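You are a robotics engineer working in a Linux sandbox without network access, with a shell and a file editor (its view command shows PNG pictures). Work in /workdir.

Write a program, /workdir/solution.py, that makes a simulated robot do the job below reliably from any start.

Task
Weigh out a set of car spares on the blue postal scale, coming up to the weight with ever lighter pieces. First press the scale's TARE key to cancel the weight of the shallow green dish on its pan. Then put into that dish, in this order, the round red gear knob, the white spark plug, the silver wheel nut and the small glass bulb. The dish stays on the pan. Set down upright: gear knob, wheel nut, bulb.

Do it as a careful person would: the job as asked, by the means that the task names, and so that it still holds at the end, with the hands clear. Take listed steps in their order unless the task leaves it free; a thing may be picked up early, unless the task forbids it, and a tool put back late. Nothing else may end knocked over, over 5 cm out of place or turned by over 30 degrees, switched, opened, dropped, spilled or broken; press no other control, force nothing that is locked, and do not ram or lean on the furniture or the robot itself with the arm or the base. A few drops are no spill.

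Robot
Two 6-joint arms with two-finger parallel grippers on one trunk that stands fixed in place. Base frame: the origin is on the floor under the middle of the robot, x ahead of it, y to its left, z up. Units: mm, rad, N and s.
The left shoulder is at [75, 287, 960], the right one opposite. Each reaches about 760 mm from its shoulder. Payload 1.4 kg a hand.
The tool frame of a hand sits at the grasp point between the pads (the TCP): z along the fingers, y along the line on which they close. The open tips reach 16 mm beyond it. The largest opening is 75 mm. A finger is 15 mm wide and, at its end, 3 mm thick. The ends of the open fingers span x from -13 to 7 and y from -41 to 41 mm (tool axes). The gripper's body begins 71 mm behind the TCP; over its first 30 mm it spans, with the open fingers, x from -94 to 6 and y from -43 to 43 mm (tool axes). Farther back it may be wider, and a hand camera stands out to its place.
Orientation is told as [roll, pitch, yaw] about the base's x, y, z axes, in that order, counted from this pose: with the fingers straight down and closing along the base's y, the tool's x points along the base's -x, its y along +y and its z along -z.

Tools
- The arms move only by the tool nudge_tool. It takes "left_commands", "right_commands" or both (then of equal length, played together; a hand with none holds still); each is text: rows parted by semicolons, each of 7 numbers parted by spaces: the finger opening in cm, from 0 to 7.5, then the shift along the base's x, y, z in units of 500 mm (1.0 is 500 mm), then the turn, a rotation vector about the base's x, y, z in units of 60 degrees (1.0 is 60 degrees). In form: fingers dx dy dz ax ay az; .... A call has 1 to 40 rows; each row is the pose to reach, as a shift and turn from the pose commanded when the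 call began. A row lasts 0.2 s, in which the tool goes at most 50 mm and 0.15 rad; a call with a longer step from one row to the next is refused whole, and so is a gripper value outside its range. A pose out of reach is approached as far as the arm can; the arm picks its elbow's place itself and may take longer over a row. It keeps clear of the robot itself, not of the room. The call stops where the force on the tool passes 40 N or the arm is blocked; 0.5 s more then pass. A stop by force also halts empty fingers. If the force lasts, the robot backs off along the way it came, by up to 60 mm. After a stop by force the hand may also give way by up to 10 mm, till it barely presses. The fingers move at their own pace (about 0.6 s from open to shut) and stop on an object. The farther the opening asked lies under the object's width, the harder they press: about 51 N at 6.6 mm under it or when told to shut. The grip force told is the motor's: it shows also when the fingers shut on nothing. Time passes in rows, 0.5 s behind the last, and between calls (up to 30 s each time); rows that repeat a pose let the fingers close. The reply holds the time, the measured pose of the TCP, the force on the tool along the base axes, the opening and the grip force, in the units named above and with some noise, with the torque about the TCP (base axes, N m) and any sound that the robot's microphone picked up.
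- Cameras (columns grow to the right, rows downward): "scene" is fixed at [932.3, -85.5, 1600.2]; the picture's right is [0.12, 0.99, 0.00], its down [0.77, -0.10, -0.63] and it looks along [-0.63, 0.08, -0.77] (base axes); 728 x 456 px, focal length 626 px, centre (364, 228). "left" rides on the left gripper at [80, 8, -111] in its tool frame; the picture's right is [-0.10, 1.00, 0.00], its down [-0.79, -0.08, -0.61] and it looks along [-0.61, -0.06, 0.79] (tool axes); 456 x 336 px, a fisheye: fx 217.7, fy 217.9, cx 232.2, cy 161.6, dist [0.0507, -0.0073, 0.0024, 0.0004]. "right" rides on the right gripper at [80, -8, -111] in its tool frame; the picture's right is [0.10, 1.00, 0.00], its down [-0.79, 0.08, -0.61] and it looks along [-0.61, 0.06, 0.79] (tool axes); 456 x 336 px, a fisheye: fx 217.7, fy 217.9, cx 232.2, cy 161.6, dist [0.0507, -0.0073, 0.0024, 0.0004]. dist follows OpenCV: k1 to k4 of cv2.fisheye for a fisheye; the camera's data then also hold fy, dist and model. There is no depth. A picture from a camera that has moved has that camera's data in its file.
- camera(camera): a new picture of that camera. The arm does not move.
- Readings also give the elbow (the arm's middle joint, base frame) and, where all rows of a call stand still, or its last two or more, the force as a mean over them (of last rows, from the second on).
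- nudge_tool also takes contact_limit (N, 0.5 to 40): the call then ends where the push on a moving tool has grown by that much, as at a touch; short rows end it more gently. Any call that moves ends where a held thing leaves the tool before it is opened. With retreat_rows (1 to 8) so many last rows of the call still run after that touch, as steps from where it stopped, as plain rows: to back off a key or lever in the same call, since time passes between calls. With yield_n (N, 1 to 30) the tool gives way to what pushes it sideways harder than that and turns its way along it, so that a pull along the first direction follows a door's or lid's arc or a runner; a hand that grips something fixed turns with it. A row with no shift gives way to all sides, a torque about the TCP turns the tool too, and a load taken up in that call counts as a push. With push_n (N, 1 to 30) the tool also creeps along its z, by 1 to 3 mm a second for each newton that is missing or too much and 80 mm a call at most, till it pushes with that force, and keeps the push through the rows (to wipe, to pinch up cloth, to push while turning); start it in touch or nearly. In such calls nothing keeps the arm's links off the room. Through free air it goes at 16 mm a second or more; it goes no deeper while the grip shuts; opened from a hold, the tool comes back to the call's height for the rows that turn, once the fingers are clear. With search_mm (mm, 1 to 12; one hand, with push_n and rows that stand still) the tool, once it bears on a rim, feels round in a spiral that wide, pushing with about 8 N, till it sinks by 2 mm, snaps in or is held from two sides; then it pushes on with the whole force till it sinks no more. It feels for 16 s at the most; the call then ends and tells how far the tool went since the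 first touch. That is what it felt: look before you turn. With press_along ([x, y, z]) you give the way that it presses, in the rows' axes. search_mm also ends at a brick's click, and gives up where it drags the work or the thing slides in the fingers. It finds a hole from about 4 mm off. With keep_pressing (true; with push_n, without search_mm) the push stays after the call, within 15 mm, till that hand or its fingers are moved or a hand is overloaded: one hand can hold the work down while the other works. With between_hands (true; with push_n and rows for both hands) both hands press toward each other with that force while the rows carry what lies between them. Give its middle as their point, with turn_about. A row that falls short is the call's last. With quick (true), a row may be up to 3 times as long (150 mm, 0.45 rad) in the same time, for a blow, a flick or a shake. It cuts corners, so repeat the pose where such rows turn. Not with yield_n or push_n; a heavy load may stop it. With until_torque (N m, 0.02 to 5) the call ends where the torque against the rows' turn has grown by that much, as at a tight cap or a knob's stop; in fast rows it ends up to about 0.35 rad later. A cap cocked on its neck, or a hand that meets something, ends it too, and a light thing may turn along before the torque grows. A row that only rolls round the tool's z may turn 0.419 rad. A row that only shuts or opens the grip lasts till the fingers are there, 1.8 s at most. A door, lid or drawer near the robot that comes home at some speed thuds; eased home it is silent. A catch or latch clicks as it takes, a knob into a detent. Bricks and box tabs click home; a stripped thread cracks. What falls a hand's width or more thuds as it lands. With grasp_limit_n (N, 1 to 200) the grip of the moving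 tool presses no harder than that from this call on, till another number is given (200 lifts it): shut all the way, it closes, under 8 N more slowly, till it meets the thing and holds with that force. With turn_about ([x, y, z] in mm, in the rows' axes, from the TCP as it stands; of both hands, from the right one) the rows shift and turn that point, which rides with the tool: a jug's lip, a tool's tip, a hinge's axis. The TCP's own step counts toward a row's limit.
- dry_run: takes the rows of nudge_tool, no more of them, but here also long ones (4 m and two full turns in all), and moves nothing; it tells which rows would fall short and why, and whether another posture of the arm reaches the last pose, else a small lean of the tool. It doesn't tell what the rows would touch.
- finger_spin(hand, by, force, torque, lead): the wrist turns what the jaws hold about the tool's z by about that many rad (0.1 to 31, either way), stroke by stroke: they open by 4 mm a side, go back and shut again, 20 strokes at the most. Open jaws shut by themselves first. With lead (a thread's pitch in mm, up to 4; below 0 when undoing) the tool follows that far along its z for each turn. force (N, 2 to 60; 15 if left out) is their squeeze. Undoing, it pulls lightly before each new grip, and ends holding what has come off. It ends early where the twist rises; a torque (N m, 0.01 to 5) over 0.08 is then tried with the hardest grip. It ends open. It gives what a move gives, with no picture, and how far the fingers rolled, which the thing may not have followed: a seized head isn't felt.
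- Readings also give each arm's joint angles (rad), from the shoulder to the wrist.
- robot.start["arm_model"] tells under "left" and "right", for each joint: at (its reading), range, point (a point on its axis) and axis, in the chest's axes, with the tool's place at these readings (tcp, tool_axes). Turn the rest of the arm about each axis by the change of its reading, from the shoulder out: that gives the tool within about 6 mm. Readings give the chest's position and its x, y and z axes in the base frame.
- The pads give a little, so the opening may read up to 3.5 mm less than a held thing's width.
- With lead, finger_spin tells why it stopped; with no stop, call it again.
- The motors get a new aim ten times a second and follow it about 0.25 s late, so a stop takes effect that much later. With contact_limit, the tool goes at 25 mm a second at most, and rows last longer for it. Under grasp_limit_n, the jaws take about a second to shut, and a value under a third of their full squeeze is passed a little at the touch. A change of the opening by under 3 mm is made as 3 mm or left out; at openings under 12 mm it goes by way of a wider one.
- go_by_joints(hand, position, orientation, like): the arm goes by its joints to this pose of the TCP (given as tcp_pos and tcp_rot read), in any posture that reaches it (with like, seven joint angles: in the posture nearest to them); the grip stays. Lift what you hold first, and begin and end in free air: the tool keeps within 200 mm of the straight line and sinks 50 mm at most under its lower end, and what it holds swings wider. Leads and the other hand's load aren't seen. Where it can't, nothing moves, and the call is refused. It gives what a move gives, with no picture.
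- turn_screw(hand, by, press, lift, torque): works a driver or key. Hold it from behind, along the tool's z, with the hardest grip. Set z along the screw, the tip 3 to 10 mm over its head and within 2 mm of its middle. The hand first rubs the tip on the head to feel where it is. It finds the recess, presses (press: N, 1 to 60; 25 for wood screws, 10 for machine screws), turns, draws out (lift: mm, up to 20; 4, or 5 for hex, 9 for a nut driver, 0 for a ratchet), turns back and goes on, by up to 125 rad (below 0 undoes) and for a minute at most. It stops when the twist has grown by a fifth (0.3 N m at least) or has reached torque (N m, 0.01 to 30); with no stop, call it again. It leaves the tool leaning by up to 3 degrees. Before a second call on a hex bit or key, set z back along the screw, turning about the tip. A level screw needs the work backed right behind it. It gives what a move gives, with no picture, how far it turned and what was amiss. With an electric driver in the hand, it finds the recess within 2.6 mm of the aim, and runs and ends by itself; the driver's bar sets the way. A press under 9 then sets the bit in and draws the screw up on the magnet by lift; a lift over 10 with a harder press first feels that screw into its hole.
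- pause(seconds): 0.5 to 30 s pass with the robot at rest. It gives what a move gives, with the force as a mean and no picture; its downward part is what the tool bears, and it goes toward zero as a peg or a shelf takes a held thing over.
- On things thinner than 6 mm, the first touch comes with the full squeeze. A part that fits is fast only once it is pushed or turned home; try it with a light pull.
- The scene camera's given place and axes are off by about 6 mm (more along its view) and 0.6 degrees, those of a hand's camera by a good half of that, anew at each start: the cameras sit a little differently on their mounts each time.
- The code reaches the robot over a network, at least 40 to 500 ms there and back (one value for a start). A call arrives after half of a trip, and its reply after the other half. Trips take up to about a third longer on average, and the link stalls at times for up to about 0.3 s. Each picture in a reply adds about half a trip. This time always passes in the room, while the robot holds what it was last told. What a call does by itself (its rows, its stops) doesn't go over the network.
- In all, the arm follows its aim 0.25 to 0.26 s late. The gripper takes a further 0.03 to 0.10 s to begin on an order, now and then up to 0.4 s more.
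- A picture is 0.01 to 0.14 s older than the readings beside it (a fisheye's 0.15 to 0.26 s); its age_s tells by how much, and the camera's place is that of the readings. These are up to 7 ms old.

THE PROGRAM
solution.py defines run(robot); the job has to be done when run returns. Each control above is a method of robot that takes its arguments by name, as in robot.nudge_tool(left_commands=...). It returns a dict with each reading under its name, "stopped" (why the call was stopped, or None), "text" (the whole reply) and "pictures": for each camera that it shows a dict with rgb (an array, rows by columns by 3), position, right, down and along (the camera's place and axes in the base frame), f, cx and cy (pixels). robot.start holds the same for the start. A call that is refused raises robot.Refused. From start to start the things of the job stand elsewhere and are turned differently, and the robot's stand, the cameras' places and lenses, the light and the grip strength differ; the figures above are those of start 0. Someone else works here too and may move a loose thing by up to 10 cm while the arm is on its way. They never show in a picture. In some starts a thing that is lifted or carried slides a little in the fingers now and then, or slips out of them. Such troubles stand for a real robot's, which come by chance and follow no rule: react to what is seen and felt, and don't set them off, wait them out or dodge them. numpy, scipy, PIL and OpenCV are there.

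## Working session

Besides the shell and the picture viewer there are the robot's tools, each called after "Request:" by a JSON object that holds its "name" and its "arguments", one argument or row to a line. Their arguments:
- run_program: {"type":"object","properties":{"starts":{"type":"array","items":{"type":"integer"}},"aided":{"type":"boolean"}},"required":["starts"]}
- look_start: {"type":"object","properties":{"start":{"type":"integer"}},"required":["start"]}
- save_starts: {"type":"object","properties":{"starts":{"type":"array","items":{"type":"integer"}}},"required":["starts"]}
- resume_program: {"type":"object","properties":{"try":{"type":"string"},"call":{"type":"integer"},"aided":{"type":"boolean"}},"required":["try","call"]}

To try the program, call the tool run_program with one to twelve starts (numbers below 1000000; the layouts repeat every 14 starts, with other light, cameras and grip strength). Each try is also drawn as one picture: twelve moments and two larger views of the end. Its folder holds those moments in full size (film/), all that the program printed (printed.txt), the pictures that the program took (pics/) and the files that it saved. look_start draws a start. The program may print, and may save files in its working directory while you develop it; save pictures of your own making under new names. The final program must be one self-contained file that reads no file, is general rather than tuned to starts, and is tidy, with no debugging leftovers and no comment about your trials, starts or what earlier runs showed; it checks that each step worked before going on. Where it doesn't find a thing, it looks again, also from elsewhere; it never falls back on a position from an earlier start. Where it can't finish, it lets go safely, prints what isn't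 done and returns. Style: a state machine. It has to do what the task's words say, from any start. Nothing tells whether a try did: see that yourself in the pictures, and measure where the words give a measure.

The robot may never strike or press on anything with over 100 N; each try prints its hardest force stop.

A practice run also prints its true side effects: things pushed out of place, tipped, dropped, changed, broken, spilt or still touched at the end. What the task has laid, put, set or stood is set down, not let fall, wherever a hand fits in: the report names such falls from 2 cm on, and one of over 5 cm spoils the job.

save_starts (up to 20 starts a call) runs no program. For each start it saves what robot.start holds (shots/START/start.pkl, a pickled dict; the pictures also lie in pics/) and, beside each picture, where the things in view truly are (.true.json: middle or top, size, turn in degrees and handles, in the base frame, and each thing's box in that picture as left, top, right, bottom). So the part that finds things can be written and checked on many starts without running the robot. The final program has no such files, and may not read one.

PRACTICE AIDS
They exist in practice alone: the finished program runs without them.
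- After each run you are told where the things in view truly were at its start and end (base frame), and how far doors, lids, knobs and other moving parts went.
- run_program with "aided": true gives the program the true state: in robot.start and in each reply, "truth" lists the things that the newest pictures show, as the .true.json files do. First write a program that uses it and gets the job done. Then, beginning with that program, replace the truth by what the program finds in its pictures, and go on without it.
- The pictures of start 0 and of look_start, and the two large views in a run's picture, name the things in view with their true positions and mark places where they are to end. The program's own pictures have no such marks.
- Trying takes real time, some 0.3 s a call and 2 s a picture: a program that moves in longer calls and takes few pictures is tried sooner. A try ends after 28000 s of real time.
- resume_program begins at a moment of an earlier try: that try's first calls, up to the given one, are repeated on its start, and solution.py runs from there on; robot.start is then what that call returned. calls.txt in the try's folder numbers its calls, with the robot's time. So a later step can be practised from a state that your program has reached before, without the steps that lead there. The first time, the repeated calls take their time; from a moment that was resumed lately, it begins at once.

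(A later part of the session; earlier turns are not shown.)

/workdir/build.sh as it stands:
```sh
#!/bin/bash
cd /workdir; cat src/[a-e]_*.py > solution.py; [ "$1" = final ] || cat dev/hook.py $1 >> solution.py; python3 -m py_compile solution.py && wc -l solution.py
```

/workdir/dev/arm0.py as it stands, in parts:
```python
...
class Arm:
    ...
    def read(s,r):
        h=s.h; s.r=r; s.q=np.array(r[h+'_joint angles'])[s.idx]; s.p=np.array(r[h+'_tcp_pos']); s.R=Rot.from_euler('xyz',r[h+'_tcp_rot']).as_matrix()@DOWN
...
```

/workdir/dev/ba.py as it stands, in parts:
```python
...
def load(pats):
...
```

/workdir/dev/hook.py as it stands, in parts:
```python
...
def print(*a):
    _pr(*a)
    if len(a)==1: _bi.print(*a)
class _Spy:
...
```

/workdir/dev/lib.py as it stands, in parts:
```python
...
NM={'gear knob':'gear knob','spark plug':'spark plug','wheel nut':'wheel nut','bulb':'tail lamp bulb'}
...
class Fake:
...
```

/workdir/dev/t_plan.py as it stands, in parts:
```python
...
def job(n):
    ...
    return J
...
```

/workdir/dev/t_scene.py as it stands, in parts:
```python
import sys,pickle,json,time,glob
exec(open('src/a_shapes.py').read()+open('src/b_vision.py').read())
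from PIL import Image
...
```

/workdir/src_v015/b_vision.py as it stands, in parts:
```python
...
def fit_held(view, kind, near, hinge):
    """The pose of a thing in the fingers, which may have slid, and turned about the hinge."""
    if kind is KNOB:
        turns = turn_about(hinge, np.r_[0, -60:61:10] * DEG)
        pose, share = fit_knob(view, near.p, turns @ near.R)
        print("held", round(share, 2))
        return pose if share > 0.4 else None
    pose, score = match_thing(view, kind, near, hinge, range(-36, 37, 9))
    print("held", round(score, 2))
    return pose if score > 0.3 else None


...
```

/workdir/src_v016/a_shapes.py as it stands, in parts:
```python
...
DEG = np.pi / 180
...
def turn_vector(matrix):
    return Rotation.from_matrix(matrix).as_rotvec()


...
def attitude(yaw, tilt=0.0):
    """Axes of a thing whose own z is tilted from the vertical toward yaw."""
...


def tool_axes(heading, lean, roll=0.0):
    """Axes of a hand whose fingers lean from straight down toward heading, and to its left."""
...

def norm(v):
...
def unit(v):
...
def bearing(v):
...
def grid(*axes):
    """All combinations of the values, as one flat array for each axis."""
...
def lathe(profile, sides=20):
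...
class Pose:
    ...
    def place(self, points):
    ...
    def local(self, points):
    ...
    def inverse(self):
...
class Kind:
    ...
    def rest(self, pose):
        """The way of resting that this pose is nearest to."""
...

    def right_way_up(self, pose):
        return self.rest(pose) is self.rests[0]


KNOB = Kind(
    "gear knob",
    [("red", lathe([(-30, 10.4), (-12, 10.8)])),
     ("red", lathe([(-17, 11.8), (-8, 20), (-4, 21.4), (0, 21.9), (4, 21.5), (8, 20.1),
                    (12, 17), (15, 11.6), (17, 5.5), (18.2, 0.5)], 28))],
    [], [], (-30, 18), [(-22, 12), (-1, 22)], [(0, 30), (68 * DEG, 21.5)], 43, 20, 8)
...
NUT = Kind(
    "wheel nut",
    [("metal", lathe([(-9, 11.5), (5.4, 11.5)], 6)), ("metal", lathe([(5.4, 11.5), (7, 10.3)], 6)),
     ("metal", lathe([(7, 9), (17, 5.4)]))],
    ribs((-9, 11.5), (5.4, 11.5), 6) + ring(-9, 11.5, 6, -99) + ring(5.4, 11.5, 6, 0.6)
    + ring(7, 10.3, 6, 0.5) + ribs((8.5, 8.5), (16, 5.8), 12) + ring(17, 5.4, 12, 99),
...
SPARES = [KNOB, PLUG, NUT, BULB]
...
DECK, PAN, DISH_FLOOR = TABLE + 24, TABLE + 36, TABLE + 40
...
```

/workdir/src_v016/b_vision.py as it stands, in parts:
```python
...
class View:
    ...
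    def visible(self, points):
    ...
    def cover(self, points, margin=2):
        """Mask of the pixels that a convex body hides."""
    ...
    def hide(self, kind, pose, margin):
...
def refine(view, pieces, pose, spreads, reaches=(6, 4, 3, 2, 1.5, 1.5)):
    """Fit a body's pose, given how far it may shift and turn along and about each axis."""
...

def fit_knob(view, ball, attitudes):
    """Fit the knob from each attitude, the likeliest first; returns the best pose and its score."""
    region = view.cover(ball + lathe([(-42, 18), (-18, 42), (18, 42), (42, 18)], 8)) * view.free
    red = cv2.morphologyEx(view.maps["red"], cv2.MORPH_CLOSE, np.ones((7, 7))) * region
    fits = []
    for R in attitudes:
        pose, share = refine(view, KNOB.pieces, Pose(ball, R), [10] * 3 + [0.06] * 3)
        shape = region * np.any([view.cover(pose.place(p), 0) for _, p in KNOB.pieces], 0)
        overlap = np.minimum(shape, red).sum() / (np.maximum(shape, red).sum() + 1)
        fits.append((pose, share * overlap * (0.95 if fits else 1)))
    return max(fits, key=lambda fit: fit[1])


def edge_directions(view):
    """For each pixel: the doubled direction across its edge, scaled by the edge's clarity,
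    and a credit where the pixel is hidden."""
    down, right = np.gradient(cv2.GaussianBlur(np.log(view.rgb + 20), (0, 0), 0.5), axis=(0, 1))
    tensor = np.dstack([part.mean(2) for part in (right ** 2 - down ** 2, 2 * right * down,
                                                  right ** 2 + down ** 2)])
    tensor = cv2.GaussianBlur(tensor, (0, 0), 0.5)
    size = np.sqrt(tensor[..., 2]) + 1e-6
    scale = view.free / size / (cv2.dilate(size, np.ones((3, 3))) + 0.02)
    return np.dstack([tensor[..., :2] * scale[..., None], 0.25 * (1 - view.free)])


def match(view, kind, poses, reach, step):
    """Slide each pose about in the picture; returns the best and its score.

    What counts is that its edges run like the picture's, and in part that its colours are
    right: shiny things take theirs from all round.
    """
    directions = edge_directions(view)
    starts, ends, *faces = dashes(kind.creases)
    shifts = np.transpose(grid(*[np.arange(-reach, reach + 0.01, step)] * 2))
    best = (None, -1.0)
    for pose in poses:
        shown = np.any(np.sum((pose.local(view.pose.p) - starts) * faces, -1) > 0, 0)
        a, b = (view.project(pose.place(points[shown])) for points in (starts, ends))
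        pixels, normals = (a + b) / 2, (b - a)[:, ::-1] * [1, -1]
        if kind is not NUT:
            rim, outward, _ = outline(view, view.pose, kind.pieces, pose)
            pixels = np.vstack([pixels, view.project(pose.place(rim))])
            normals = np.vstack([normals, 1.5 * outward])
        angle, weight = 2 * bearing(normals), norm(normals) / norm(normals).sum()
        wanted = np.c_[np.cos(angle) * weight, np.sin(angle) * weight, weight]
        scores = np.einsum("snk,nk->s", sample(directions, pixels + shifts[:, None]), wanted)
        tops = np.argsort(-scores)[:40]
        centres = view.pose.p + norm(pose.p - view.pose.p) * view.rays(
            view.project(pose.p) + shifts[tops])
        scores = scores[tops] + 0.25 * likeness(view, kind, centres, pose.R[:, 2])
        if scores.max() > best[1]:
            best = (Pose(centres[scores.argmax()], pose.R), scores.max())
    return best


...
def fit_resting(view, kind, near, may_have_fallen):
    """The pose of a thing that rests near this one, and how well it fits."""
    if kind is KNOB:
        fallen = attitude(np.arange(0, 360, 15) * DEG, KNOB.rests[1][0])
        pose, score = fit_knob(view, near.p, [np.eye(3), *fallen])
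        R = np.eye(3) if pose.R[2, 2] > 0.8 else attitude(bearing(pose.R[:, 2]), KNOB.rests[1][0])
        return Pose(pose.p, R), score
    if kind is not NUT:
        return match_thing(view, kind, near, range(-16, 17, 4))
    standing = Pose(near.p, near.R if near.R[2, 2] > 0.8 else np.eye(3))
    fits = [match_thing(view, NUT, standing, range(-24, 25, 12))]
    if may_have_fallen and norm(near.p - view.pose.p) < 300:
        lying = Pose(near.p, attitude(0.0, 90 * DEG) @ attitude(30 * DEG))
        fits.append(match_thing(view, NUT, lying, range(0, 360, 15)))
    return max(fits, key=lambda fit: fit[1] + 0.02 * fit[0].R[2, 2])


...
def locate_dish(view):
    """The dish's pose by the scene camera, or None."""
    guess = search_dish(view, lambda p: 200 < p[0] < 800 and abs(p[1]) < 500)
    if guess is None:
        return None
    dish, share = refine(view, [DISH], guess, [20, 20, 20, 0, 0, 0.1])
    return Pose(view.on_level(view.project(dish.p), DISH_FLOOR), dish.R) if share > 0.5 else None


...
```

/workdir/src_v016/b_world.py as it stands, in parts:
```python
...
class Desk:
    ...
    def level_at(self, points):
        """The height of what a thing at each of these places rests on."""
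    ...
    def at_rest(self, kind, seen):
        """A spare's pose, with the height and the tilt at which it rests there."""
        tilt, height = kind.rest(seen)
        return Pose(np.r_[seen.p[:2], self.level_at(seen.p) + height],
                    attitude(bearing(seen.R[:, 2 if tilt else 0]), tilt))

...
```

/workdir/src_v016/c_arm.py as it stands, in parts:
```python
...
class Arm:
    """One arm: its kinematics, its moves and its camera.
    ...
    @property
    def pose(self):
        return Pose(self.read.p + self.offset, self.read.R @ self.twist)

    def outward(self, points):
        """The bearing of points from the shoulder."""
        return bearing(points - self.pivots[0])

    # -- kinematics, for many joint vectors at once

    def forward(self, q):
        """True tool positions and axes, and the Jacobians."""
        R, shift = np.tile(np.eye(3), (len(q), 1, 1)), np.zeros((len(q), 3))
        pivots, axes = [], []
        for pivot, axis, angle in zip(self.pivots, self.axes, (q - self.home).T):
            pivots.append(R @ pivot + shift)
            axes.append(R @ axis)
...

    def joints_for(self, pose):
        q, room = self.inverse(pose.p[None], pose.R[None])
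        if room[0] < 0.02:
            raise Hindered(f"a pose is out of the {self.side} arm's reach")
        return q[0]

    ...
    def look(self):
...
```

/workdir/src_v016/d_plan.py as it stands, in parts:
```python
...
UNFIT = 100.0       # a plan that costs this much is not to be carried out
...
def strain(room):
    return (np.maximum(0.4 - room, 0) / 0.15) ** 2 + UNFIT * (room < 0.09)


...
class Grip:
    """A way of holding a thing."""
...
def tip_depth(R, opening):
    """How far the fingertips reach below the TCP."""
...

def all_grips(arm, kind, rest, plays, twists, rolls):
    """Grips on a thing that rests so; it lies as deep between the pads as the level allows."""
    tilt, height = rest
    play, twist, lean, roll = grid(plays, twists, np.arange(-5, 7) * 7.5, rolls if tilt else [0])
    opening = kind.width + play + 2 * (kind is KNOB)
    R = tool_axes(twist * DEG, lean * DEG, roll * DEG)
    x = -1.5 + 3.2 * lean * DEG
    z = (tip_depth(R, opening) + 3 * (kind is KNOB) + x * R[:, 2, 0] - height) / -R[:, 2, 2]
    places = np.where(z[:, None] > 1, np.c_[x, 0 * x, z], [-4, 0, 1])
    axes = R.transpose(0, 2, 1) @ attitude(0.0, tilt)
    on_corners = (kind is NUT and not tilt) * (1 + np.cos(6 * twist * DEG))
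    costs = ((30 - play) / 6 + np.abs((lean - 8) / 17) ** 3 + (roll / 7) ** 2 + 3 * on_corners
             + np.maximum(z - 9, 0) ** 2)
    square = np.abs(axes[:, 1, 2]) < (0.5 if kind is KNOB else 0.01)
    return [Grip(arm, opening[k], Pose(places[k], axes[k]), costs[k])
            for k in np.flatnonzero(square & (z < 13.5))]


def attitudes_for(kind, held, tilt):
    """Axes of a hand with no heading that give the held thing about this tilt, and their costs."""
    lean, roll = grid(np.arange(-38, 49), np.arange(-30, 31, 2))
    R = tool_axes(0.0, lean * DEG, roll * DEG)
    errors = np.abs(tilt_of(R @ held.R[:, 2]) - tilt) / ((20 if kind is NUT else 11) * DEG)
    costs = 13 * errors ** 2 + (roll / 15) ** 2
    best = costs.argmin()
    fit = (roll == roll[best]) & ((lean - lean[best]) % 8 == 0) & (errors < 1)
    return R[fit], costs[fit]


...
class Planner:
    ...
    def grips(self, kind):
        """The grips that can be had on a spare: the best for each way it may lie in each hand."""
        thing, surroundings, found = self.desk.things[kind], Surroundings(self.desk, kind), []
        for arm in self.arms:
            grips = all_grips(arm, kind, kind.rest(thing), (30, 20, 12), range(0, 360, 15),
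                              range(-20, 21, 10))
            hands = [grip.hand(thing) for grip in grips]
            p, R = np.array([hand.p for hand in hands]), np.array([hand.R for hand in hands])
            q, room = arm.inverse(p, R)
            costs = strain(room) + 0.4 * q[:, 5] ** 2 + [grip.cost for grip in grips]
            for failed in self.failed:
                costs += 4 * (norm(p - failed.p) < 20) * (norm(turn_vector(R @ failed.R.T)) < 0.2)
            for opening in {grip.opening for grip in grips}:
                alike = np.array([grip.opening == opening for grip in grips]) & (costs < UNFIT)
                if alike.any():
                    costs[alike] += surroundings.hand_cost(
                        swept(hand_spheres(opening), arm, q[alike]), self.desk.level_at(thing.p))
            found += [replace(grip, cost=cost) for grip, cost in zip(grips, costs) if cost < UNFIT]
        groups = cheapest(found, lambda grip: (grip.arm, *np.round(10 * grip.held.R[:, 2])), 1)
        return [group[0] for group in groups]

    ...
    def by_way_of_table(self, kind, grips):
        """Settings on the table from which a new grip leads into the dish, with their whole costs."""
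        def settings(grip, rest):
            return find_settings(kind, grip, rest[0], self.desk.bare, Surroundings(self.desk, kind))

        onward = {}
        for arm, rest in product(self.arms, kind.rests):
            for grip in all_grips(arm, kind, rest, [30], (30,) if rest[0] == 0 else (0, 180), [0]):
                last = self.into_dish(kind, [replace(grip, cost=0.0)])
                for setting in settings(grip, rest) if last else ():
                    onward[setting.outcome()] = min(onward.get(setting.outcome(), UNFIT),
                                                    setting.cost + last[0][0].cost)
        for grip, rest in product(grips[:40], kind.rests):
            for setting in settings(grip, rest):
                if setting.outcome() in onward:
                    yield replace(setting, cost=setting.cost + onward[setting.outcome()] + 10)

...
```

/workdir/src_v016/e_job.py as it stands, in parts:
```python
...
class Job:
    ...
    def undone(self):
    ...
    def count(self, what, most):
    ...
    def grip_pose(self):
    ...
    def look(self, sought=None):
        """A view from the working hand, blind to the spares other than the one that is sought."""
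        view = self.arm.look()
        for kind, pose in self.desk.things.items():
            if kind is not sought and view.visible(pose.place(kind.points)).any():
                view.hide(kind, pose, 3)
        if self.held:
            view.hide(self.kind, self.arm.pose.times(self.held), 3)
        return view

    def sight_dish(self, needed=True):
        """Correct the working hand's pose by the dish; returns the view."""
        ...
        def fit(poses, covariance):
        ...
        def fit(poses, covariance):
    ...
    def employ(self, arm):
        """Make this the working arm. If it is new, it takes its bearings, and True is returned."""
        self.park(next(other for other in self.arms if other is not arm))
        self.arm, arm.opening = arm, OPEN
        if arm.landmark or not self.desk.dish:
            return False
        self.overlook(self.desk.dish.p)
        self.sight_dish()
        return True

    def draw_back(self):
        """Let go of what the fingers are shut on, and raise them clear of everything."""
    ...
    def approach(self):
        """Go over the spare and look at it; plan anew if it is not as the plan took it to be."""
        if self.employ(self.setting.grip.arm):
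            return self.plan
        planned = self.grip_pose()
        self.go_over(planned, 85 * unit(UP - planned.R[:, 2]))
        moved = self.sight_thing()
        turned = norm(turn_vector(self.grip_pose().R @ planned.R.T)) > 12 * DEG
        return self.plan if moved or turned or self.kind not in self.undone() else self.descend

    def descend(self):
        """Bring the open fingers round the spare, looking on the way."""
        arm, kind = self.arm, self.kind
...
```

View /workdir/pics/m1.png

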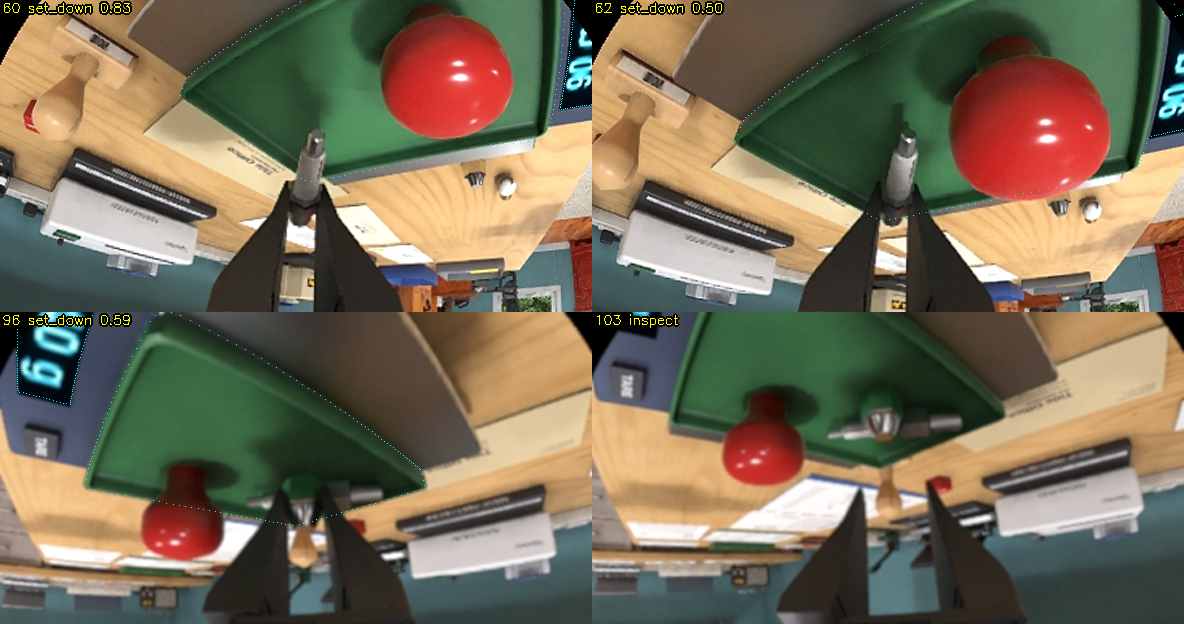

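View /workdir/pics/m.png

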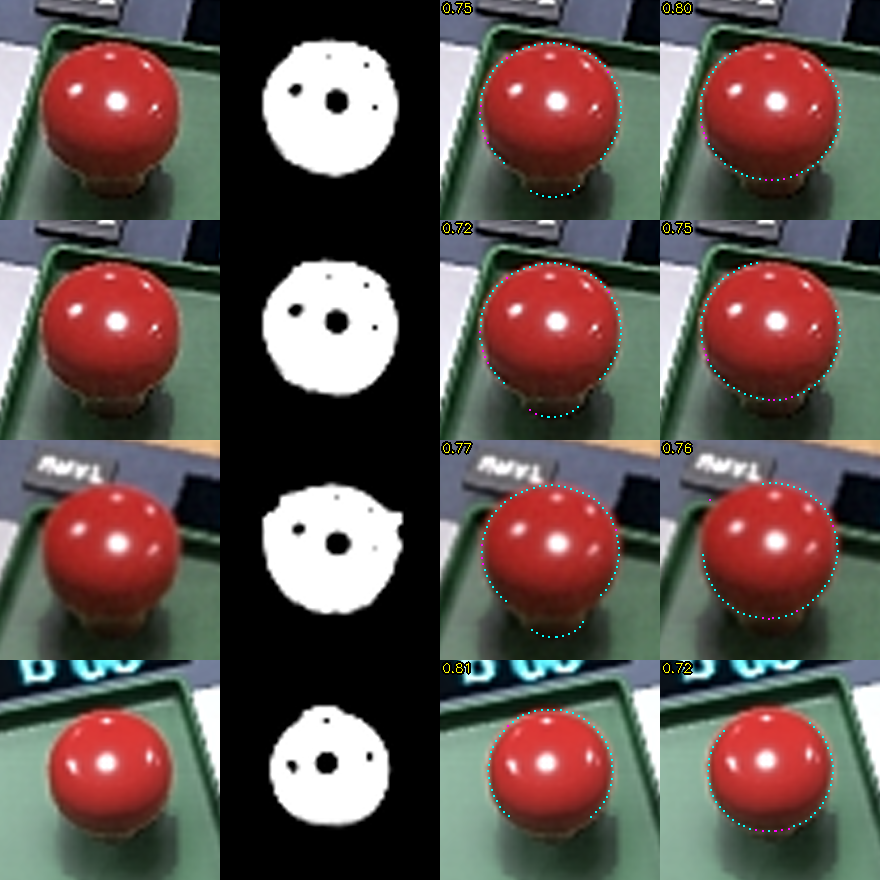

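```bash
cd /workdir && cat > dev/ed.py <<'EOF'
def sub(f,a,b):
    f={'A':'src/a_shapes.py','V':'src/b_vision.py','W':'src/b_world.py','C':'src/c_arm.py','P':'src/d_plan.py','J':'src/e_job.py','H':'dev/hook.py'}.get(f,f)
    s=open(f).read(); assert s.count(a)==1,(f,s.count(a),a); open(f,'w').write(s.replace(a,b))
EOF
python3 - <<'EOF'
exec(open('dev/ed.py').read())
s=open('src/b_vision.py').read()
i=s.index('def fit_knob'); j=s.index('def edge_directions')
s=s[:i]+'''def fit_knob(view, ball):
    """Fit the knob, standing and fallen every way; returns the best pose and its score."""
    region = view.cover(ball + lathe([(-42, 18), (-18, 42), (18, 42), (42, 18)], 8)) * view.free
    red = cv2.morphologyEx(view.maps["red"], cv2.MORPH_CLOSE, np.ones((7, 7))) * region
    tilt, fits = KNOB.rests[1][0], []
    for R in (np.eye(3), *attitude(np.arange(0, 360, 15) * DEG, tilt)):
        pose, share = refine(view, KNOB.pieces, Pose(ball, R), [10] * 3 + [0.06] * 3)
        shape = region * np.any([view.cover(pose.place(p), 0) for _, p in KNOB.pieces], 0)
        score = share * np.minimum(shape, red).sum() / (np.maximum(shape, red).sum() + 1)
        if fits:
            R, score = attitude(bearing(pose.R[:, 2]), tilt), score * (0.95 if view.fisheye else 0.88)
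        fits.append((Pose(pose.p, R), score))
    return max(fits, key=lambda fit: fit[1])


'''+s[j:]
i=s.index('        fallen = attitude(np.arange(0, 360, 15)'); j=s.index('    if kind is not NUT:\n        return match_thing')
s=s[:i]+'        return fit_knob(view, near.p)\n'+s[j:]
open('src/b_vision.py','w').write(s)
sub('P','(np.maximum(0.4 - room, 0) / 0.15) ** 2 + UNFIT * (room < 0.09)','(np.maximum(0.5 - room, 0) / 0.16) ** 3 + UNFIT * (room < 0.09)')
s=open('src/d_plan.py').read()
i=s.index('def all_grips'); j=s.index('def attitudes_for')
s=s[:i]+'''def all_grips(arm, kind, thing, plays, twists, rolls):
    """Grips on a thing, with so much play (mm) between the open fingers, and turned so (degrees).

    The thing lies as deep between the pads as the level under it allows, and off their middle
    by as much as lets both fingers pass it on their slanting way down.
    """
    tilt, height = kind.rest(thing)
    play, twist, lean, roll = grid(plays, twists, np.arange(-5, 7) * 7.5, rolls if tilt else [0])
    opening = kind.width + play + 2 * (kind is KNOB)
    R = tool_axes(kind.yaw(thing) + twist * DEG, lean * DEG, roll * DEG)
    x = -1.5 + 3.2 * lean * DEG
    z = (tip_depth(R, opening) + 3 * (kind is KNOB) + x * R[:, 2, 0] - height) / -R[:, 2, 2]
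    slant = arm.swing_direction(thing.p) @ R
    y = (kind is not KNOB) * (25 - z) / 2 * slant[:, 1] / np.maximum(-slant[:, 2], 0.2)
    places = np.where(z[:, None] > 1, np.c_[x, y, z], [-4, 0, 1])
    axes = R.transpose(0, 2, 1) @ thing.R
    on_corners = (kind is NUT and not tilt) * (1 + np.cos(6 * twist * DEG))
    costs = (((15 - play / 2 + np.abs(y)) / 4.5) ** 3 + np.abs((lean - 8) / 17) ** 3
             + (roll / 7) ** 2 + 3 * on_corners + np.maximum(z - 9, 0) ** 2)
    square = np.abs(axes[:, 1, 2]) < (0.5 if kind is KNOB else 0.01)
    return [Grip(arm, opening[k], Pose(places[k], axes[k]), costs[k])
            for k in np.flatnonzero(square & (z < 14))]


'''+s[j:]
open('src/d_plan.py','w').write(s)
sub('P','''all_grips(arm, kind, kind.rest(thing), (30, 20, 12), range(0, 360, 15),
                              range(-20, 21, 10))''','''all_grips(arm, kind, thing, (30, 21, 13), range(0, 360, 15), range(-21, 22, 7))''')
sub('P','''            for grip in all_grips(arm, kind, rest, [30], (30,) if rest[0] == 0 else (0, 180), [0]):
''','''            ahead = Pose(arm.pivots[0] + [450, 0, 0], attitude(0.0, rest[0]))
            for grip in all_grips(arm, kind, ahead, [30], (0, 180) if rest[0] else [30], [0]):
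''')
sub('A','''    def right_way_up''','''    def yaw(self, pose):
        return bearing(pose.R[:, 2 if self.rest(pose)[0] else 0])

    def right_way_up''')
sub('W','''        return Pose(np.r_[seen.p[:2], self.level_at(seen.p) + height],
                    attitude(bearing(seen.R[:, 2 if tilt else 0]), tilt))''','''        place = np.r_[seen.p[:2], self.level_at(seen.p) + height]
        return Pose(place, attitude(kind.yaw(seen), tilt))''')
sub('C','''    # -- kinematics, for''','''    def swing_direction(self, point):
        """The way that a point goes when the shoulder alone raises it."""
        return unit(np.cross(point - self.pivots[1], attitude(self.outward(point))[:, 1]))

    # -- kinematics, for''')
sub('C','''    def joints_for(self, pose):
''','''    def reaches(self, pose):
        return self.inverse(pose.p[None], pose.R[None])[1][0] > 0.07

    def joints_for(self, pose):
''')
sub('J','''        """A view from the working hand, blind to the spares other than the one that is sought."""
        view = self.arm.look()
        for kind, pose in self.desk.things.items():
            if kind is not sought and view.visible(pose.place(kind.points)).any():
                view.hide(kind, pose, 3)
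''','''        """A view from the working hand, blind to the spares in front of what is sought."""
        view, things = self.arm.look(), self.desk.things
        for kind in sorted(things, key=lambda kind: norm(things[kind].p - view.pose.p)):
            if kind is sought:
                break
            if view.visible(things[kind].place(kind.points)).any():
                view.hide(kind, things[kind], 3)
''')
sub('J','share > 0.5','share > 0.4')
sub('J','''        turned = norm(turn_vector(self.grip_pose().R @ planned.R.T)) > 12 * DEG
        return self.plan if moved or turned or self.kind not in self.undone() else self.descend
''','''        turned = norm(turn_vector(self.grip_pose().R @ planned.R.T)) > 12 * DEG
        if moved or turned or self.kind not in self.undone():
            return self.plan
        return self.descend if self.arm.reaches(self.grip_pose()) else self.plan
''')
sub('J','''            self.sight_dish()
            arm.come_down''','''            self.sight_dish()
            if not arm.reaches(setting.hand) and setting is not self.way_back:
                return self.aim
            arm.come_down''')
EOF
export OMP_NUM_THREADS=1; python3 - <<'EOF'
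exec(open('dev/lib.py').read())
a=Arm(Fake(pickle.load(open('shots/0/start.pkl','rb'))),'right'); print(a.pivots[:2],a.low,a.high)
for p in ([550,-300,790.],[400,-100,790.],[260,-300,790.]):
    p=np.array(p); q,_=a.inverse(p[None],tool_axes(0.,0.1)[None]); print((a.swing_direction(p)*100), unit(a.forward(q)[2][0,:3,1])*100)
EOF
(python3 dev/t_plan.py 0 1 2 3 4 5 6 > /tmp/a.txt 2>&1 &  python3 dev/t_plan.py 7 8 9 10 11 12 13 > /tmp/b.txt 2>&1; wait); cat /tmp/a.txt /tmp/b.txt
```

```text
[[  59.9 -300.   919. ]
 [  78.  -291.4  959.9]] [-2.6 -1.5  0.  -1.5  0.  -2.1] [3.  2.1 3.1 1.5 3.1 2.1]
[33.9  0.  94.1] [-34.  -0. -94.]
[35.6 20.9 91.1] [-36.3 -19.8 -91.1]
[68.2  0.  73.1] [-68.6  -0.  -72.7]
0 bare 19 key r 10 | r h1 l30>h30 l30 o75 c2/2 g99 [44 10]| r h-81 l15>h90 l15 o46 c1/4 g39 [-55 -10]| l h-32 l22>h0 l22 o50 c1/1 g14 [-22  20]| l h-15 l22>h-45 l23 o50 c1/4 g7 [-11 -20]| 19s
1 bare 19 key r 10 | r h11 l30>h30 l30 o75 c2/2 g99 [ 44 -10]| r h-68 l15>h90 l15 o46 c1/4 g36 [-55  10]| l h3 l22>h-75 l30 o50 c1/4 g14 [-11  30]| l h21 l30>h-30 l30 o50 c3/3 g11 [-22 -20]| 19s
2 bare 19 key r 10 | r h3 l38>h60 l38 o75 c5/8 g74 [ 22 -30]| r h51 l38>h15 l38 o46 c6/10 g5 [ 0 20]| l h-21 l23>h0 l22 o50 c1/2 g13 [-55  20]| l h-65 l30>h-45 l30 o50 c3/4 g10 [-44 -20]| 14s
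3 bare 15 key r 10 | r h-1 l15>h30 l15 o75 c0/6 g99 [-55 -30]| r h-23 l30>h30 l30 o46 c3/4 g13 [ 33 -10]| l h-32 l30>h-45 l38 o50 c3/6 g11 [22 20]| l h73 l30>h-30 l30 o50 c4/5 g8 [-22  20]| 17s
4 bare 15 key r 10 | r h0 l30>h15 l30 o75 c2/3 g99 [44  0]| r h89 l-8 r-7>h-75 l-7 o46 c12/23 g26 [-55  10]| r h31 l23>h15 l22 o50 c2/3 g11 [-11 -20]| l h-62 l37>h-60 l45 o50 c6/15 g8 [-11  20]| 12s
5 bare 17 key r 15 | r h15 l45>h60 l45 o75 c10/13 g99 [ 22 -30]| r h-64 l30>h45 l30 o46 c3/5 g12 [-44 -20]| l h12 l23>h-15 l22 o50 c1/2 g12 [-55  20]| l h-37 l37>h-15 l37 o50 c5/11 g4 [22 30]| 12s
6 bare 21 key r 10 | r h13 l15>h15 l15 o75 c0/1 g99 [-55 -10]| r h80 l30>h15 l30 o46 c3/4 g12 [ 33 -20]| l h-18 l22>h-45 l22 o50 c1/2 g11 [44 20]| l h75 l15>h0 l15 o50 c2/4 g8 [ 0 20]| 19s
7 bare 20 key r 10 | r h19 l30>h30 l30 o75 c2/4 g99 [ 44 -20]| r h11 l22>h-30 l22 o46 c1/7 g7 [-22 -30]| l h-8 l22>h-45 l30 o50 c1/3 g14 [ 0 20]| l h-96 l22>h-45 l22 o50 c2/5 g6 [-44  20]| 19s
8 bare 17 key r 10 | l h-47 l38>h-15 l38 o75 c5/7 g99 [55 10]| r h3 l22>h0 l23 o29 c15/20 g20 [-33 -30]| l h-41 l15>h0 l15 o50 c0/1 g17 [-55  20]| l h-39 l30>h-45 l30 o50 c3/4 g10 [-11  10]| 17s
9 bare 21 key r 10 | r h14 l15>h15 l15 o75 c0/1 g99 [-55   0]| r h10 l30>h15 l30 o46 c2/3 g12 [11 20]| r h60 l30>h15 l30 o50 c2/3 g16 [ 55 -20]| l h79 l22>h-45 l23 o50 c3/5 g9 [ 11 -20]| 20s
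10 bare 17 key r 10 | r h5 l30>h15 l30 o75 c2/4 g99 [55  0]| r h-40 l23>h0 l22 o46 c1/3 g14 [-11  30]| l h-35 l23>h0 l22 o50 c1/2 g12 [-55 -10]| l h30 l30>h-30 l30 o50 c3/3 g14 [-11 -20]| 19s
11 bare 30 key r 10 | r h10 l22>h15 l22 o75 c1/2 g99 [-55 -10]| r h-41 l38>h15 l37 o46 c6/7 g13 [ 33 -20]| l h2 l23>h-30 l30 o50 c1/6 g6 [55 20]| l h-13 l22>h0 l22 o50 c1/1 g13 [11 20]| 16s
12 bare 24 key l 10 | l h-32 l8>h-30 l7 o75 c0/0 g99 [-33  20]| l h-117 l0 r14>h-15 l0 o37 c21/22 g20 [44  0]| l h10 l-23>h-60 l-14 o50 c9/16 g12 [-44 -30]| l h-27 l-15 r-7>h75 l-15 o50 c5/8 g8 [ 11 -20]| 10s
13 bare 29 key r 10 | r h-9 l15>h75 l15 o75 c0/2 g99 [-33 -30]| r h-73 l38>h45 l37 o46 c7/8 g9 [44  0]| l h-72 l22>h-75 l22 o50 c1/3 g16 [-44  30]| l h48 l38>h-45 l37 o50 c6/7 g11 [11 20]| 16s
```

```bash
cd /workdir && cat > dev/drop.py <<'EOF'
# ---- emulated slips, to exercise the recovery
_get=_Spy.__getattr__
def _get2(s,n):
    f=_get(s,n)
    if n!='nudge_tool': return f
    def g(**kw):
        d=s.__dict__
        if 'rng' not in d:
            d['rng']=np.random.default_rng(int(s.start['pictures']['scene']['rgb'].sum())); d['left']={k.name:int(d['rng'].integers(3,15)) for k in SPARES}
        st=[l[1] for l in s.log if l[0]=='state'][-1]
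        if st['name']!='carry' or st['kind'] not in d['left']: return f(**kw)
        key=next(k for k in kw if 'commands' in k); rows=[r.split() for r in kw[key].split(';')]; k=d['left'][st['kind']]
        if k>len(rows): d['left'][st['kind']]-=len(rows); return f(**kw)
        del d['left'][st['kind']]; rows=rows[:k]+[list(rows[min(k,len(rows)-1)])]
        for r in rows[-2:]: r[0]='%.2f'%((s.job.arm.width+9)/10)
        f(**{key:';'.join(' '.join(r) for r in rows)})
        r=dict(f(**{key:'0 0 0 0 0 0 0;0 0 0 0 0 0 0'})); r['stopped']='test drop at z %.0f'%r[key[:-9]+'_tcp_pos'][2]; return r
    return g
_Spy.__getattr__=_get2
EOF
cat > dev/rep.py <<'EOF'
"""compact report: odd true moves, end state, low scores"""
exec(open('dev/lib.py').read())
import re
for run in sorted(sum((glob.glob('runs/'+a) for a in sys.argv[1:]),[])):
    log=pickle.load(open(run+'/log.pkl','rb')); n=0; last={}; st={'name':'','kind':''}; out=[]; held=set()
    for name,kw,r in log:
        if name in('nudge_tool','camera','pause'): n+=1
        if name=='state':
            st=kw
            if st['name']=='carry': held.add(NM[st['kind']])
        if name not in('camera','start'): continue
        for t in r.get('truth',[]):
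            if 'centre' in t and t['name'] in [*NM.values(),'coin dish','postal scale']:
                s=np.array([*t['centre'],t['yaw'],t['tilt']]); l=last.get(t['name']); last[t['name']]=(n,s)
                if t['name'] in held:
                    if st['name']!='set_down': held.discard(t['name'])
                    if st['name']=='inspect' and s[4]<3 or st['name']=='set_down' and s[4]<16: continue
                if l is not None and (np.abs(s-l[1])>[2,2,1,6,2]).any(): out.append(f"  {l[0]}-{n} {st['name']}/{(st['kind'] or '')[-4:]}: {t['name'][-4:]} {s.astype(int)} d{(s-l[1])[:2].astype(int)}")
    end=''
    if last:
        d=last['coin dish'][1]; D=Pose(np.r_[d[:2],DISH_FLOOR],attitude(d[3]*DEG))
        end=' '.join(f"{D.local(last[v][1][:3])[:2].round().astype(int)}t{last[v][1][4]:.0f}" for v in NM.values())
    T=open(run+'/trace.txt').read()
    print(run[5:],end,'minfit',min(map(float,re.findall(r'fit (0\.\d+)',T))),'mindish',min(map(float,re.findall(r'dish (\d\.\d+)',T))),'plans',T.count(' plan '),'grips',T.count('width'),T.strip().split('\n')[-1]); 
    if out: print('\n'.join(out))
EOF
./build.sh dev/drop.py
```

```text
1784 solution.py
```

Request:
{"name": "run_program", "arguments": {
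  "starts": [0,1,3,5,6,9,10,13],
  "aided": true
}}

```text
start 0: the program ran to its end; ended at 439 s after 82 calls; force stops 0; side effects: gear knob tipped; gear knob was let fall 4 cm into its place; picture: runs/017_start0/film.png
truly, at the start (base frame, mm): postal scale tare key middle [410.0, -78.0, 809.0], slid to -0.0 (shut 0.0, open 3.0); gear knob middle [457.0, -282.0, 804.0], turned -74.0 degrees; coin dish top [523.0, -21.0, 819.0], turned 1.0 degrees; spark plug middle [524.0, -333.0, 789.0], turned -171.0 degrees; wheel nut middle [382.0, 277.0, 793.0], turned -122.0 degrees; tail lamp bulb middle [504.0, 308.0, 790.0], turned 75.0 degrees; postal scale middle [495.0, -22.0, 798.0], turned -89.0 degrees; coin dish middle [523.0, -21.0, 822.0], turned 1.0 degrees; rubber stamp middle [670.0, -128.0, 819.0], turned -89.0 degrees
truly, at the end (base frame, mm): postal scale tare key middle [410.0, -78.0, 809.0], slid to -0.0 (shut 0.0, open 3.0); gear knob middle [579.0, -152.0, 802.0], turned -34.0 degrees; coin dish top [523.0, -21.0, 819.0], turned 1.0 degrees; spark plug middle [524.0, -333.0, 789.0], turned -171.0 degrees; wheel nut middle [382.0, 277.0, 793.0], turned -122.0 degrees; tail lamp bulb middle [504.0, 308.0, 790.0], turned 75.0 degrees; postal scale middle [495.0, -22.0, 798.0], turned -89.0 degrees; coin dish middle [523.0, -21.0, 822.0], turned 1.0 degrees; envelope middle [685.0, 323.0, 782.0], turned -93.0 degrees; rubber stamp middle [670.0, -128.0, 819.0], turned -89.0 degrees
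truly, parts that move: postal scale tare key slides from 0 (shut) to 3 (open) mm: -0 at the start, -0 to 1.6 on the way, -0 at the end; postage meter print key slides from 0 (shut) to 3 (open) mm: -0 at the start, -0 to -0 on the way, -0 at the end; postage meter rate key slides from 0 (shut) to 3 (open) mm: -0 at the start, -0 to -0 on the way, -0 at the end
carry: test drop at z 865
descend: the right hand came down on something
Giving up: too many tries to plan for the gear knob
Not done: gear knob, spark plug, wheel nut, bulb

start 1: the program ran to its end; ended at 192 s after 76 calls; force stops 0; side effects: gear knob tipped; gear knob on the floor; picture: runs/017_start1/film.png
truly, at the start (base frame, mm): postal scale tare key middle [428.0, -89.0, 809.0], slid to -0.0 (shut 0.0, open 3.0); gear knob middle [514.0, -207.0, 804.0], turned -4.0 degrees; coin dish top [539.0, -27.0, 819.0], turned 3.0 degrees; spark plug middle [435.0, -241.0, 789.0], turned 22.0 degrees; wheel nut middle [410.0, 206.0, 793.0], turned 153.0 degrees; tail lamp bulb middle [489.0, 155.0, 790.0], turned 111.0 degrees; postal scale middle [511.0, -29.0, 798.0], turned -87.0 degrees; coin dish middle [539.0, -27.0, 822.0], turned 3.0 degrees; rubber stamp middle [690.0, -128.0, 819.0], turned -87.0 degrees; envelope middle [704.0, 63.0, 782.0], turned -85.0 degrees
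truly, at the end (base frame, mm): postal scale tare key middle [428.0, -89.0, 808.0], slid to -0.0 (shut 0.0, open 3.0); coin dish top [539.0, -27.0, 819.0], turned 3.0 degrees; spark plug middle [435.0, -241.0, 789.0], turned 22.0 degrees; wheel nut middle [410.0, 206.0, 793.0], turned 153.0 degrees; tail lamp bulb middle [489.0, 155.0, 790.0], turned 111.0 degrees; postal scale middle [511.0, -29.0, 798.0], turned -87.0 degrees; coin dish middle [539.0, -27.0, 822.0], turned 3.0 degrees; envelope middle [688.0, 322.0, 782.0], turned -91.0 degrees
truly, parts that move: postal scale tare key slides from 0 (shut) to 3 (open) mm: -0 at the start, -0 to 3 on the way, -0 at the end
carry: test drop at z 883
Giving up: too many tries to find the gear knob
Not done: gear knob, spark plug, wheel nut, bulb

start 3: the program ran to its end; ended at 442 s after 204 calls; force stops 0; side effects: none; picture: runs/017_start3/film.png
truly, at the start (base frame, mm): postal scale tare key middle [453.0, -86.0, 809.0], slid to -0.0 (shut 0.0, open 3.0); gear knob middle [485.0, -282.0, 804.0], turned -46.0 degrees; coin dish top [562.0, -22.0, 819.0], turned 5.0 degrees; spark plug middle [627.0, -232.0, 789.0], turned 67.0 degrees; wheel nut middle [429.0, 262.0, 793.0], turned -2.0 degrees; tail lamp bulb middle [515.0, 219.0, 790.0], turned -17.0 degrees; postal scale middle [534.0, -24.0, 798.0], turned -85.0 degrees; coin dish middle [562.0, -22.0, 822.0], turned 5.0 degrees
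truly, at the end (base frame, mm): postal scale tare key middle [453.0, -86.0, 809.0], slid to -0.0 (shut 0.0, open 3.0); gear knob middle [614.0, -7.0, 844.0], turned -16.0 degrees; coin dish top [562.0, -22.0, 819.0], turned 5.0 degrees; spark plug middle [546.0, -43.0, 829.0], turned 90.0 degrees; wheel nut middle [558.0, -2.0, 833.0], turned -16.0 degrees; tail lamp bulb middle [513.0, -4.0, 830.0], turned -121.0 degrees; postal scale middle [534.0, -24.0, 798.0], turned -85.0 degrees; coin dish middle [562.0, -22.0, 822.0], turned 5.0 degrees; envelope middle [702.0, 331.0, 782.0], turned -89.0 degrees
truly, parts that move: postal scale tare key slides from 0 (shut) to 3 (open) mm: -0 at the start, -0 to 3 on the way, -0 at the end; postage meter print key slides from 0 (shut) to 3 (open) mm: -0 at the start, -0 to -0 on the way, -0 at the end; postage meter rate key slides from 0 (shut) to 3 (open) mm: -0 at the start, -0 to -0 on the way, -0 at the end
carry: test drop at z 828
carry: test drop at z 840
carry: test drop at z 824
carry: test drop at z 821
set_down: the left hand came down on something
set_down: the left arm fell short
Done.

start 5: the program ran to its end; ended at 275 s after 102 calls; force stops 0; side effects: gear knob tipped; gear knob on the floor; gear knob was dropped, not set down; gear knob does not stay where it was left; gear knob was let fall 94 cm into its place; picture: runs/017_start5/film.png
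truly, at the start (base frame, mm): postal scale tare key middle [492.0, -54.0, 809.0], slid to -0.0 (shut 0.0, open 3.0); gear knob middle [640.0, -182.0, 804.0], turned -45.0 degrees; coin dish top [601.0, 12.0, 819.0], turned 5.0 degrees; spark plug middle [534.0, -292.0, 789.0], turned -154.0 degrees; wheel nut middle [521.0, 242.0, 793.0], turned -18.0 degrees; tail lamp bulb middle [548.0, 168.0, 790.0], turned -127.0 degrees; postal scale middle [573.0, 9.0, 798.0], turned -85.0 degrees; coin dish middle [601.0, 12.0, 822.0], turned 5.0 degrees
truly, at the end (base frame, mm): postal scale tare key middle [492.0, -54.0, 809.0], slid to -0.0 (shut 0.0, open 3.0); coin dish top [601.0, 12.0, 819.0], turned 5.0 degrees; spark plug middle [534.0, -292.0, 789.0], turned -154.0 degrees; wheel nut middle [521.0, 242.0, 793.0], turned -18.0 degrees; tail lamp bulb middle [548.0, 168.0, 790.0], turned -127.0 degrees; postal scale middle [573.0, 9.0, 798.0], turned -85.0 degrees; coin dish middle [601.0, 12.0, 822.0], turned 5.0 degrees
truly, parts that move: postal scale tare key slides from 0 (shut) to 3 (open) mm: -0 at the start, -0 to 2.5 on the way, -0 at the end; postage meter print key slides from 0 (shut) to 3 (open) mm: -0 at the start, -0 to -0 on the way, -0 at the end
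carry: test drop at z 840
set_down: the right hand came down on something
set_down: the right hand came down on something
carry: stopped in row 9 (right hand): the held thing left the tool; the commanded pose is now the measured one
carry: the fingers have lost their hold
seek: the right arm fell short
Giving up: too many tries to find the gear knob
Not done: gear knob, spark plug, wheel nut, bulb

start 6: the program ran to its end; ended at 604 s after 251 calls; force stops 0; side effects: bulb1 tipped; picture: runs/017_start6/film.png
truly, at the start (base frame, mm): postal scale tare key middle [402.0, -47.0, 809.0], slid to -0.0 (shut 0.0, open 3.0); gear knob middle [453.0, -233.0, 804.0], turned -2.0 degrees; coin dish top [511.0, 18.0, 819.0], turned 5.0 degrees; spark plug middle [555.0, -200.0, 789.0], turned 170.0 degrees; wheel nut middle [430.0, 162.0, 793.0], turned 72.0 degrees; tail lamp bulb middle [394.0, 325.0, 790.0], turned -15.0 degrees; postal scale middle [484.0, 15.0, 798.0], turned -85.0 degrees; coin dish middle [511.0, 18.0, 822.0], turned 5.0 degrees; rubber stamp middle [665.0, -80.0, 819.0], turned -85.0 degrees; envelope middle [674.0, 111.0, 782.0], turned -83.0 degrees
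truly, at the end (base frame, mm): postal scale tare key middle [402.0, -47.0, 809.0], slid to -0.0 (shut 0.0, open 3.0); gear knob middle [456.0, 25.0, 844.0], turned 11.0 degrees; coin dish top [511.0, 18.0, 819.0], turned 5.0 degrees; spark plug middle [514.0, -8.0, 829.0], turned 90.0 degrees; wheel nut middle [560.0, 34.0, 833.0], turned 105.0 degrees; tail lamp bulb middle [519.0, 37.0, 829.0], turned -5.0 degrees; envelope middle [652.0, 371.0, 782.0], turned -89.0 degrees; coin dish middle [511.0, 18.0, 822.0], turned 5.0 degrees; postal scale middle [484.0, 15.0, 798.0], turned -85.0 degrees
truly, parts that move: postal scale tare key slides from 0 (shut) to 3 (open) mm: -0 at the start, -0 to 3 on the way, -0 at the end; postage meter print key slides from 0 (shut) to 3 (open) mm: -0 at the start, -0 to -0 on the way, -0 at the end; postage meter rate key slides from 0 (shut) to 3 (open) mm: -0 at the start, -0 to -0 on the way, -0 at the end
carry: test drop at z 831
set_down: the right hand came down on something
set_down: the right hand came down on something
set_down: the right hand came down on something
carry: test drop at z 892
carry: test drop at z 847
carry: test drop at z 856
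Done.

start 9: the program ran to its end; ended at 498 s after 171 calls; force stops 0; side effects: wheel nut was dropped, not set down; wheel nut was let fall 5 cm into its place; picture: runs/017_start9/film.png
truly, at the start (base frame, mm): postal scale tare key middle [410.0, -53.0, 809.0], slid to -0.0 (shut 0.0, open 3.0); gear knob middle [382.0, -218.0, 804.0], turned 89.0 degrees; coin dish top [521.0, 8.0, 819.0], turned 3.0 degrees; spark plug middle [536.0, -325.0, 789.0], turned -80.0 degrees; wheel nut middle [407.0, 171.0, 793.0], turned -90.0 degrees; tail lamp bulb middle [419.0, 302.0, 790.0], turned 169.0 degrees; postal scale middle [493.0, 6.0, 798.0], turned -87.0 degrees; coin dish middle [521.0, 8.0, 822.0], turned 3.0 degrees; rubber stamp middle [672.0, -94.0, 819.0], turned -87.0 degrees; envelope middle [686.0, 97.0, 782.0], turned -85.0 degrees
truly, at the end (base frame, mm): postal scale tare key middle [410.0, -53.0, 809.0], slid to -0.0 (shut 0.0, open 3.0); gear knob middle [574.0, 29.0, 844.0], turned 60.0 degrees; coin dish top [521.0, 8.0, 819.0], turned 3.0 degrees; spark plug middle [498.0, 6.0, 829.0], turned -45.0 degrees; wheel nut middle [464.0, 108.0, 793.0], turned -101.0 degrees; tail lamp bulb middle [419.0, 302.0, 790.0], turned 169.0 degrees; envelope middle [672.0, 357.0, 782.0], turned -91.0 degrees; postal scale middle [493.0, 7.0, 798.0], turned -87.0 degrees; coin dish middle [521.0, 8.0, 822.0], turned 3.0 degrees; rubber stamp middle [672.0, -94.0, 819.0], turned -87.0 degrees
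truly, parts that move: postal scale tare key slides from 0 (shut) to 3 (open) mm: -0 at the start, -0 to 3 on the way, -0 at the end; postage meter print key slides from 0 (shut) to 3 (open) mm: -0 at the start, -0 to -0 on the way, -0 at the end; postage meter rate key slides from 0 (shut) to 3 (open) mm: -0 at the start, -0 to -0 on the way, -0 at the end
carry: test drop at z 874
carry: test drop at z 852
carry: test drop at z 858
Giving up: too many tries to find the wheel nut
Not done: wheel nut, bulb

start 10: the program ran to its end; ended at 203 s after 80 calls; force stops 0; side effects: gear knob tipped; gear knob was dropped, not set down; picture: runs/017_start10/film.png
truly, at the start (base frame, mm): postal scale tare key middle [420.0, -87.0, 809.0], slid to -0.0 (shut 0.0, open 3.0); gear knob middle [530.0, -215.0, 804.0], turned -160.0 degrees; coin dish top [537.0, -40.0, 819.0], turned -4.0 degrees; spark plug middle [437.0, -321.0, 789.0], turned 50.0 degrees; wheel nut middle [408.0, 201.0, 793.0], turned -65.0 degrees; tail lamp bulb middle [532.0, 122.0, 790.0], turned 120.0 degrees; postal scale middle [510.0, -38.0, 798.0], turned -94.0 degrees; coin dish middle [537.0, -40.0, 822.0], turned -4.0 degrees; rubber stamp middle [674.0, -160.0, 819.0], turned -94.0 degrees
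truly, at the end (base frame, mm): postal scale tare key middle [420.0, -87.0, 808.0], slid to -0.0 (shut 0.0, open 3.0); gear knob middle [365.0, -228.0, 766.0], turned 135.0 degrees; coin dish top [537.0, -40.0, 819.0], turned -4.0 degrees; spark plug middle [437.0, -321.0, 789.0], turned 50.0 degrees; wheel nut middle [408.0, 201.0, 793.0], turned -65.0 degrees; tail lamp bulb middle [532.0, 122.0, 790.0], turned 120.0 degrees; postal scale middle [510.0, -38.0, 798.0], turned -94.0 degrees; coin dish middle [537.0, -40.0, 822.0], turned -4.0 degrees; rubber stamp middle [674.0, -160.0, 819.0], turned -94.0 degrees
truly, parts that move: postal scale tare key slides from 0 (shut) to 3 (open) mm: -0 at the start, -0 to 3 on the way, -0 at the end; postage meter print key slides from 0 (shut) to 3 (open) mm: -0 at the start, -0 to -0 on the way, -0 at the end
carry: test drop at z 887
Giving up: too many tries to find the gear knob
Not done: gear knob, spark plug, wheel nut, bulb

start 13: the program ran to its end; ended at 1253 s after 423 calls; force stops 0; side effects: wheel nut tipped; wheel nut was let fall 3 cm into its place; picture: runs/017_start13/film.png
truly, at the start (base frame, mm): postal scale tare key middle [437.0, -99.0, 809.0], slid to -0.0 (shut 0.0, open 3.0); gear knob middle [396.0, -328.0, 804.0], turned 21.0 degrees; coin dish top [554.0, -49.0, 819.0], turned -2.0 degrees; spark plug middle [613.0, -364.0, 789.0], turned 17.0 degrees; wheel nut middle [548.0, 99.0, 793.0], turned -42.0 degrees; tail lamp bulb middle [625.0, 228.0, 790.0], turned -42.0 degrees; postal scale middle [526.0, -47.0, 798.0], turned -92.0 degrees; coin dish middle [554.0, -49.0, 822.0], turned -2.0 degrees; rubber stamp middle [694.0, -165.0, 819.0],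 turned -92.0 degrees
truly, at the end (base frame, mm): postal scale tare key middle [437.0, -99.0, 809.0], slid to -0.0 (shut 0.0, open 3.0); gear knob middle [512.0, -74.0, 844.0], turned 142.0 degrees; coin dish top [551.0, -48.0, 819.0], turned -2.0 degrees; spark plug middle [588.0, -48.0, 829.0], turned 149.0 degrees; wheel nut middle [567.0, 84.0, 790.0], turned -106.0 degrees; tail lamp bulb middle [625.0, 228.0, 790.0], turned -42.0 degrees; postal scale middle [526.0, -47.0, 798.0], turned -92.0 degrees; coin dish middle [551.0, -48.0, 822.0], turned -2.0 degrees; rubber stamp middle [694.0, -165.0, 819.0], turned -92.0 degrees
truly, parts that move: postal scale tare key slides from 0 (shut) to 3 (open) mm: -0 at the start, -0 to 3 on the way, -0 at the end; postage meter print key slides from 0 (shut) to 3 (open) mm: -0 at the start, -0 to -0 on the way, -0 at the end; postage meter rate key slides from 0 (shut) to 3 (open) mm: -0 at the start, -0 to -0 on the way, -0 at the end
carry: test drop at z 865
set_down: the dish is not where it was
set_down: the dish is not where it was
set_down: the dish is not where it was
set_down: the dish is not where it was
set_down: the dish is not where it was
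set_down: the dish is not where it was
set_down: the dish is not where it was
set_down: the dish is not where it was
carry: test drop at z 819
set_down: the dish is not where it was
set_down: the dish is not where it was
set_down: the dish is not where it was
set_down: the dish is not where it was
set_down: the dish is not where it was
carry: test drop at z 854
Giving up: too many tries to find the wheel nut
Not done: wheel nut, bulb
```

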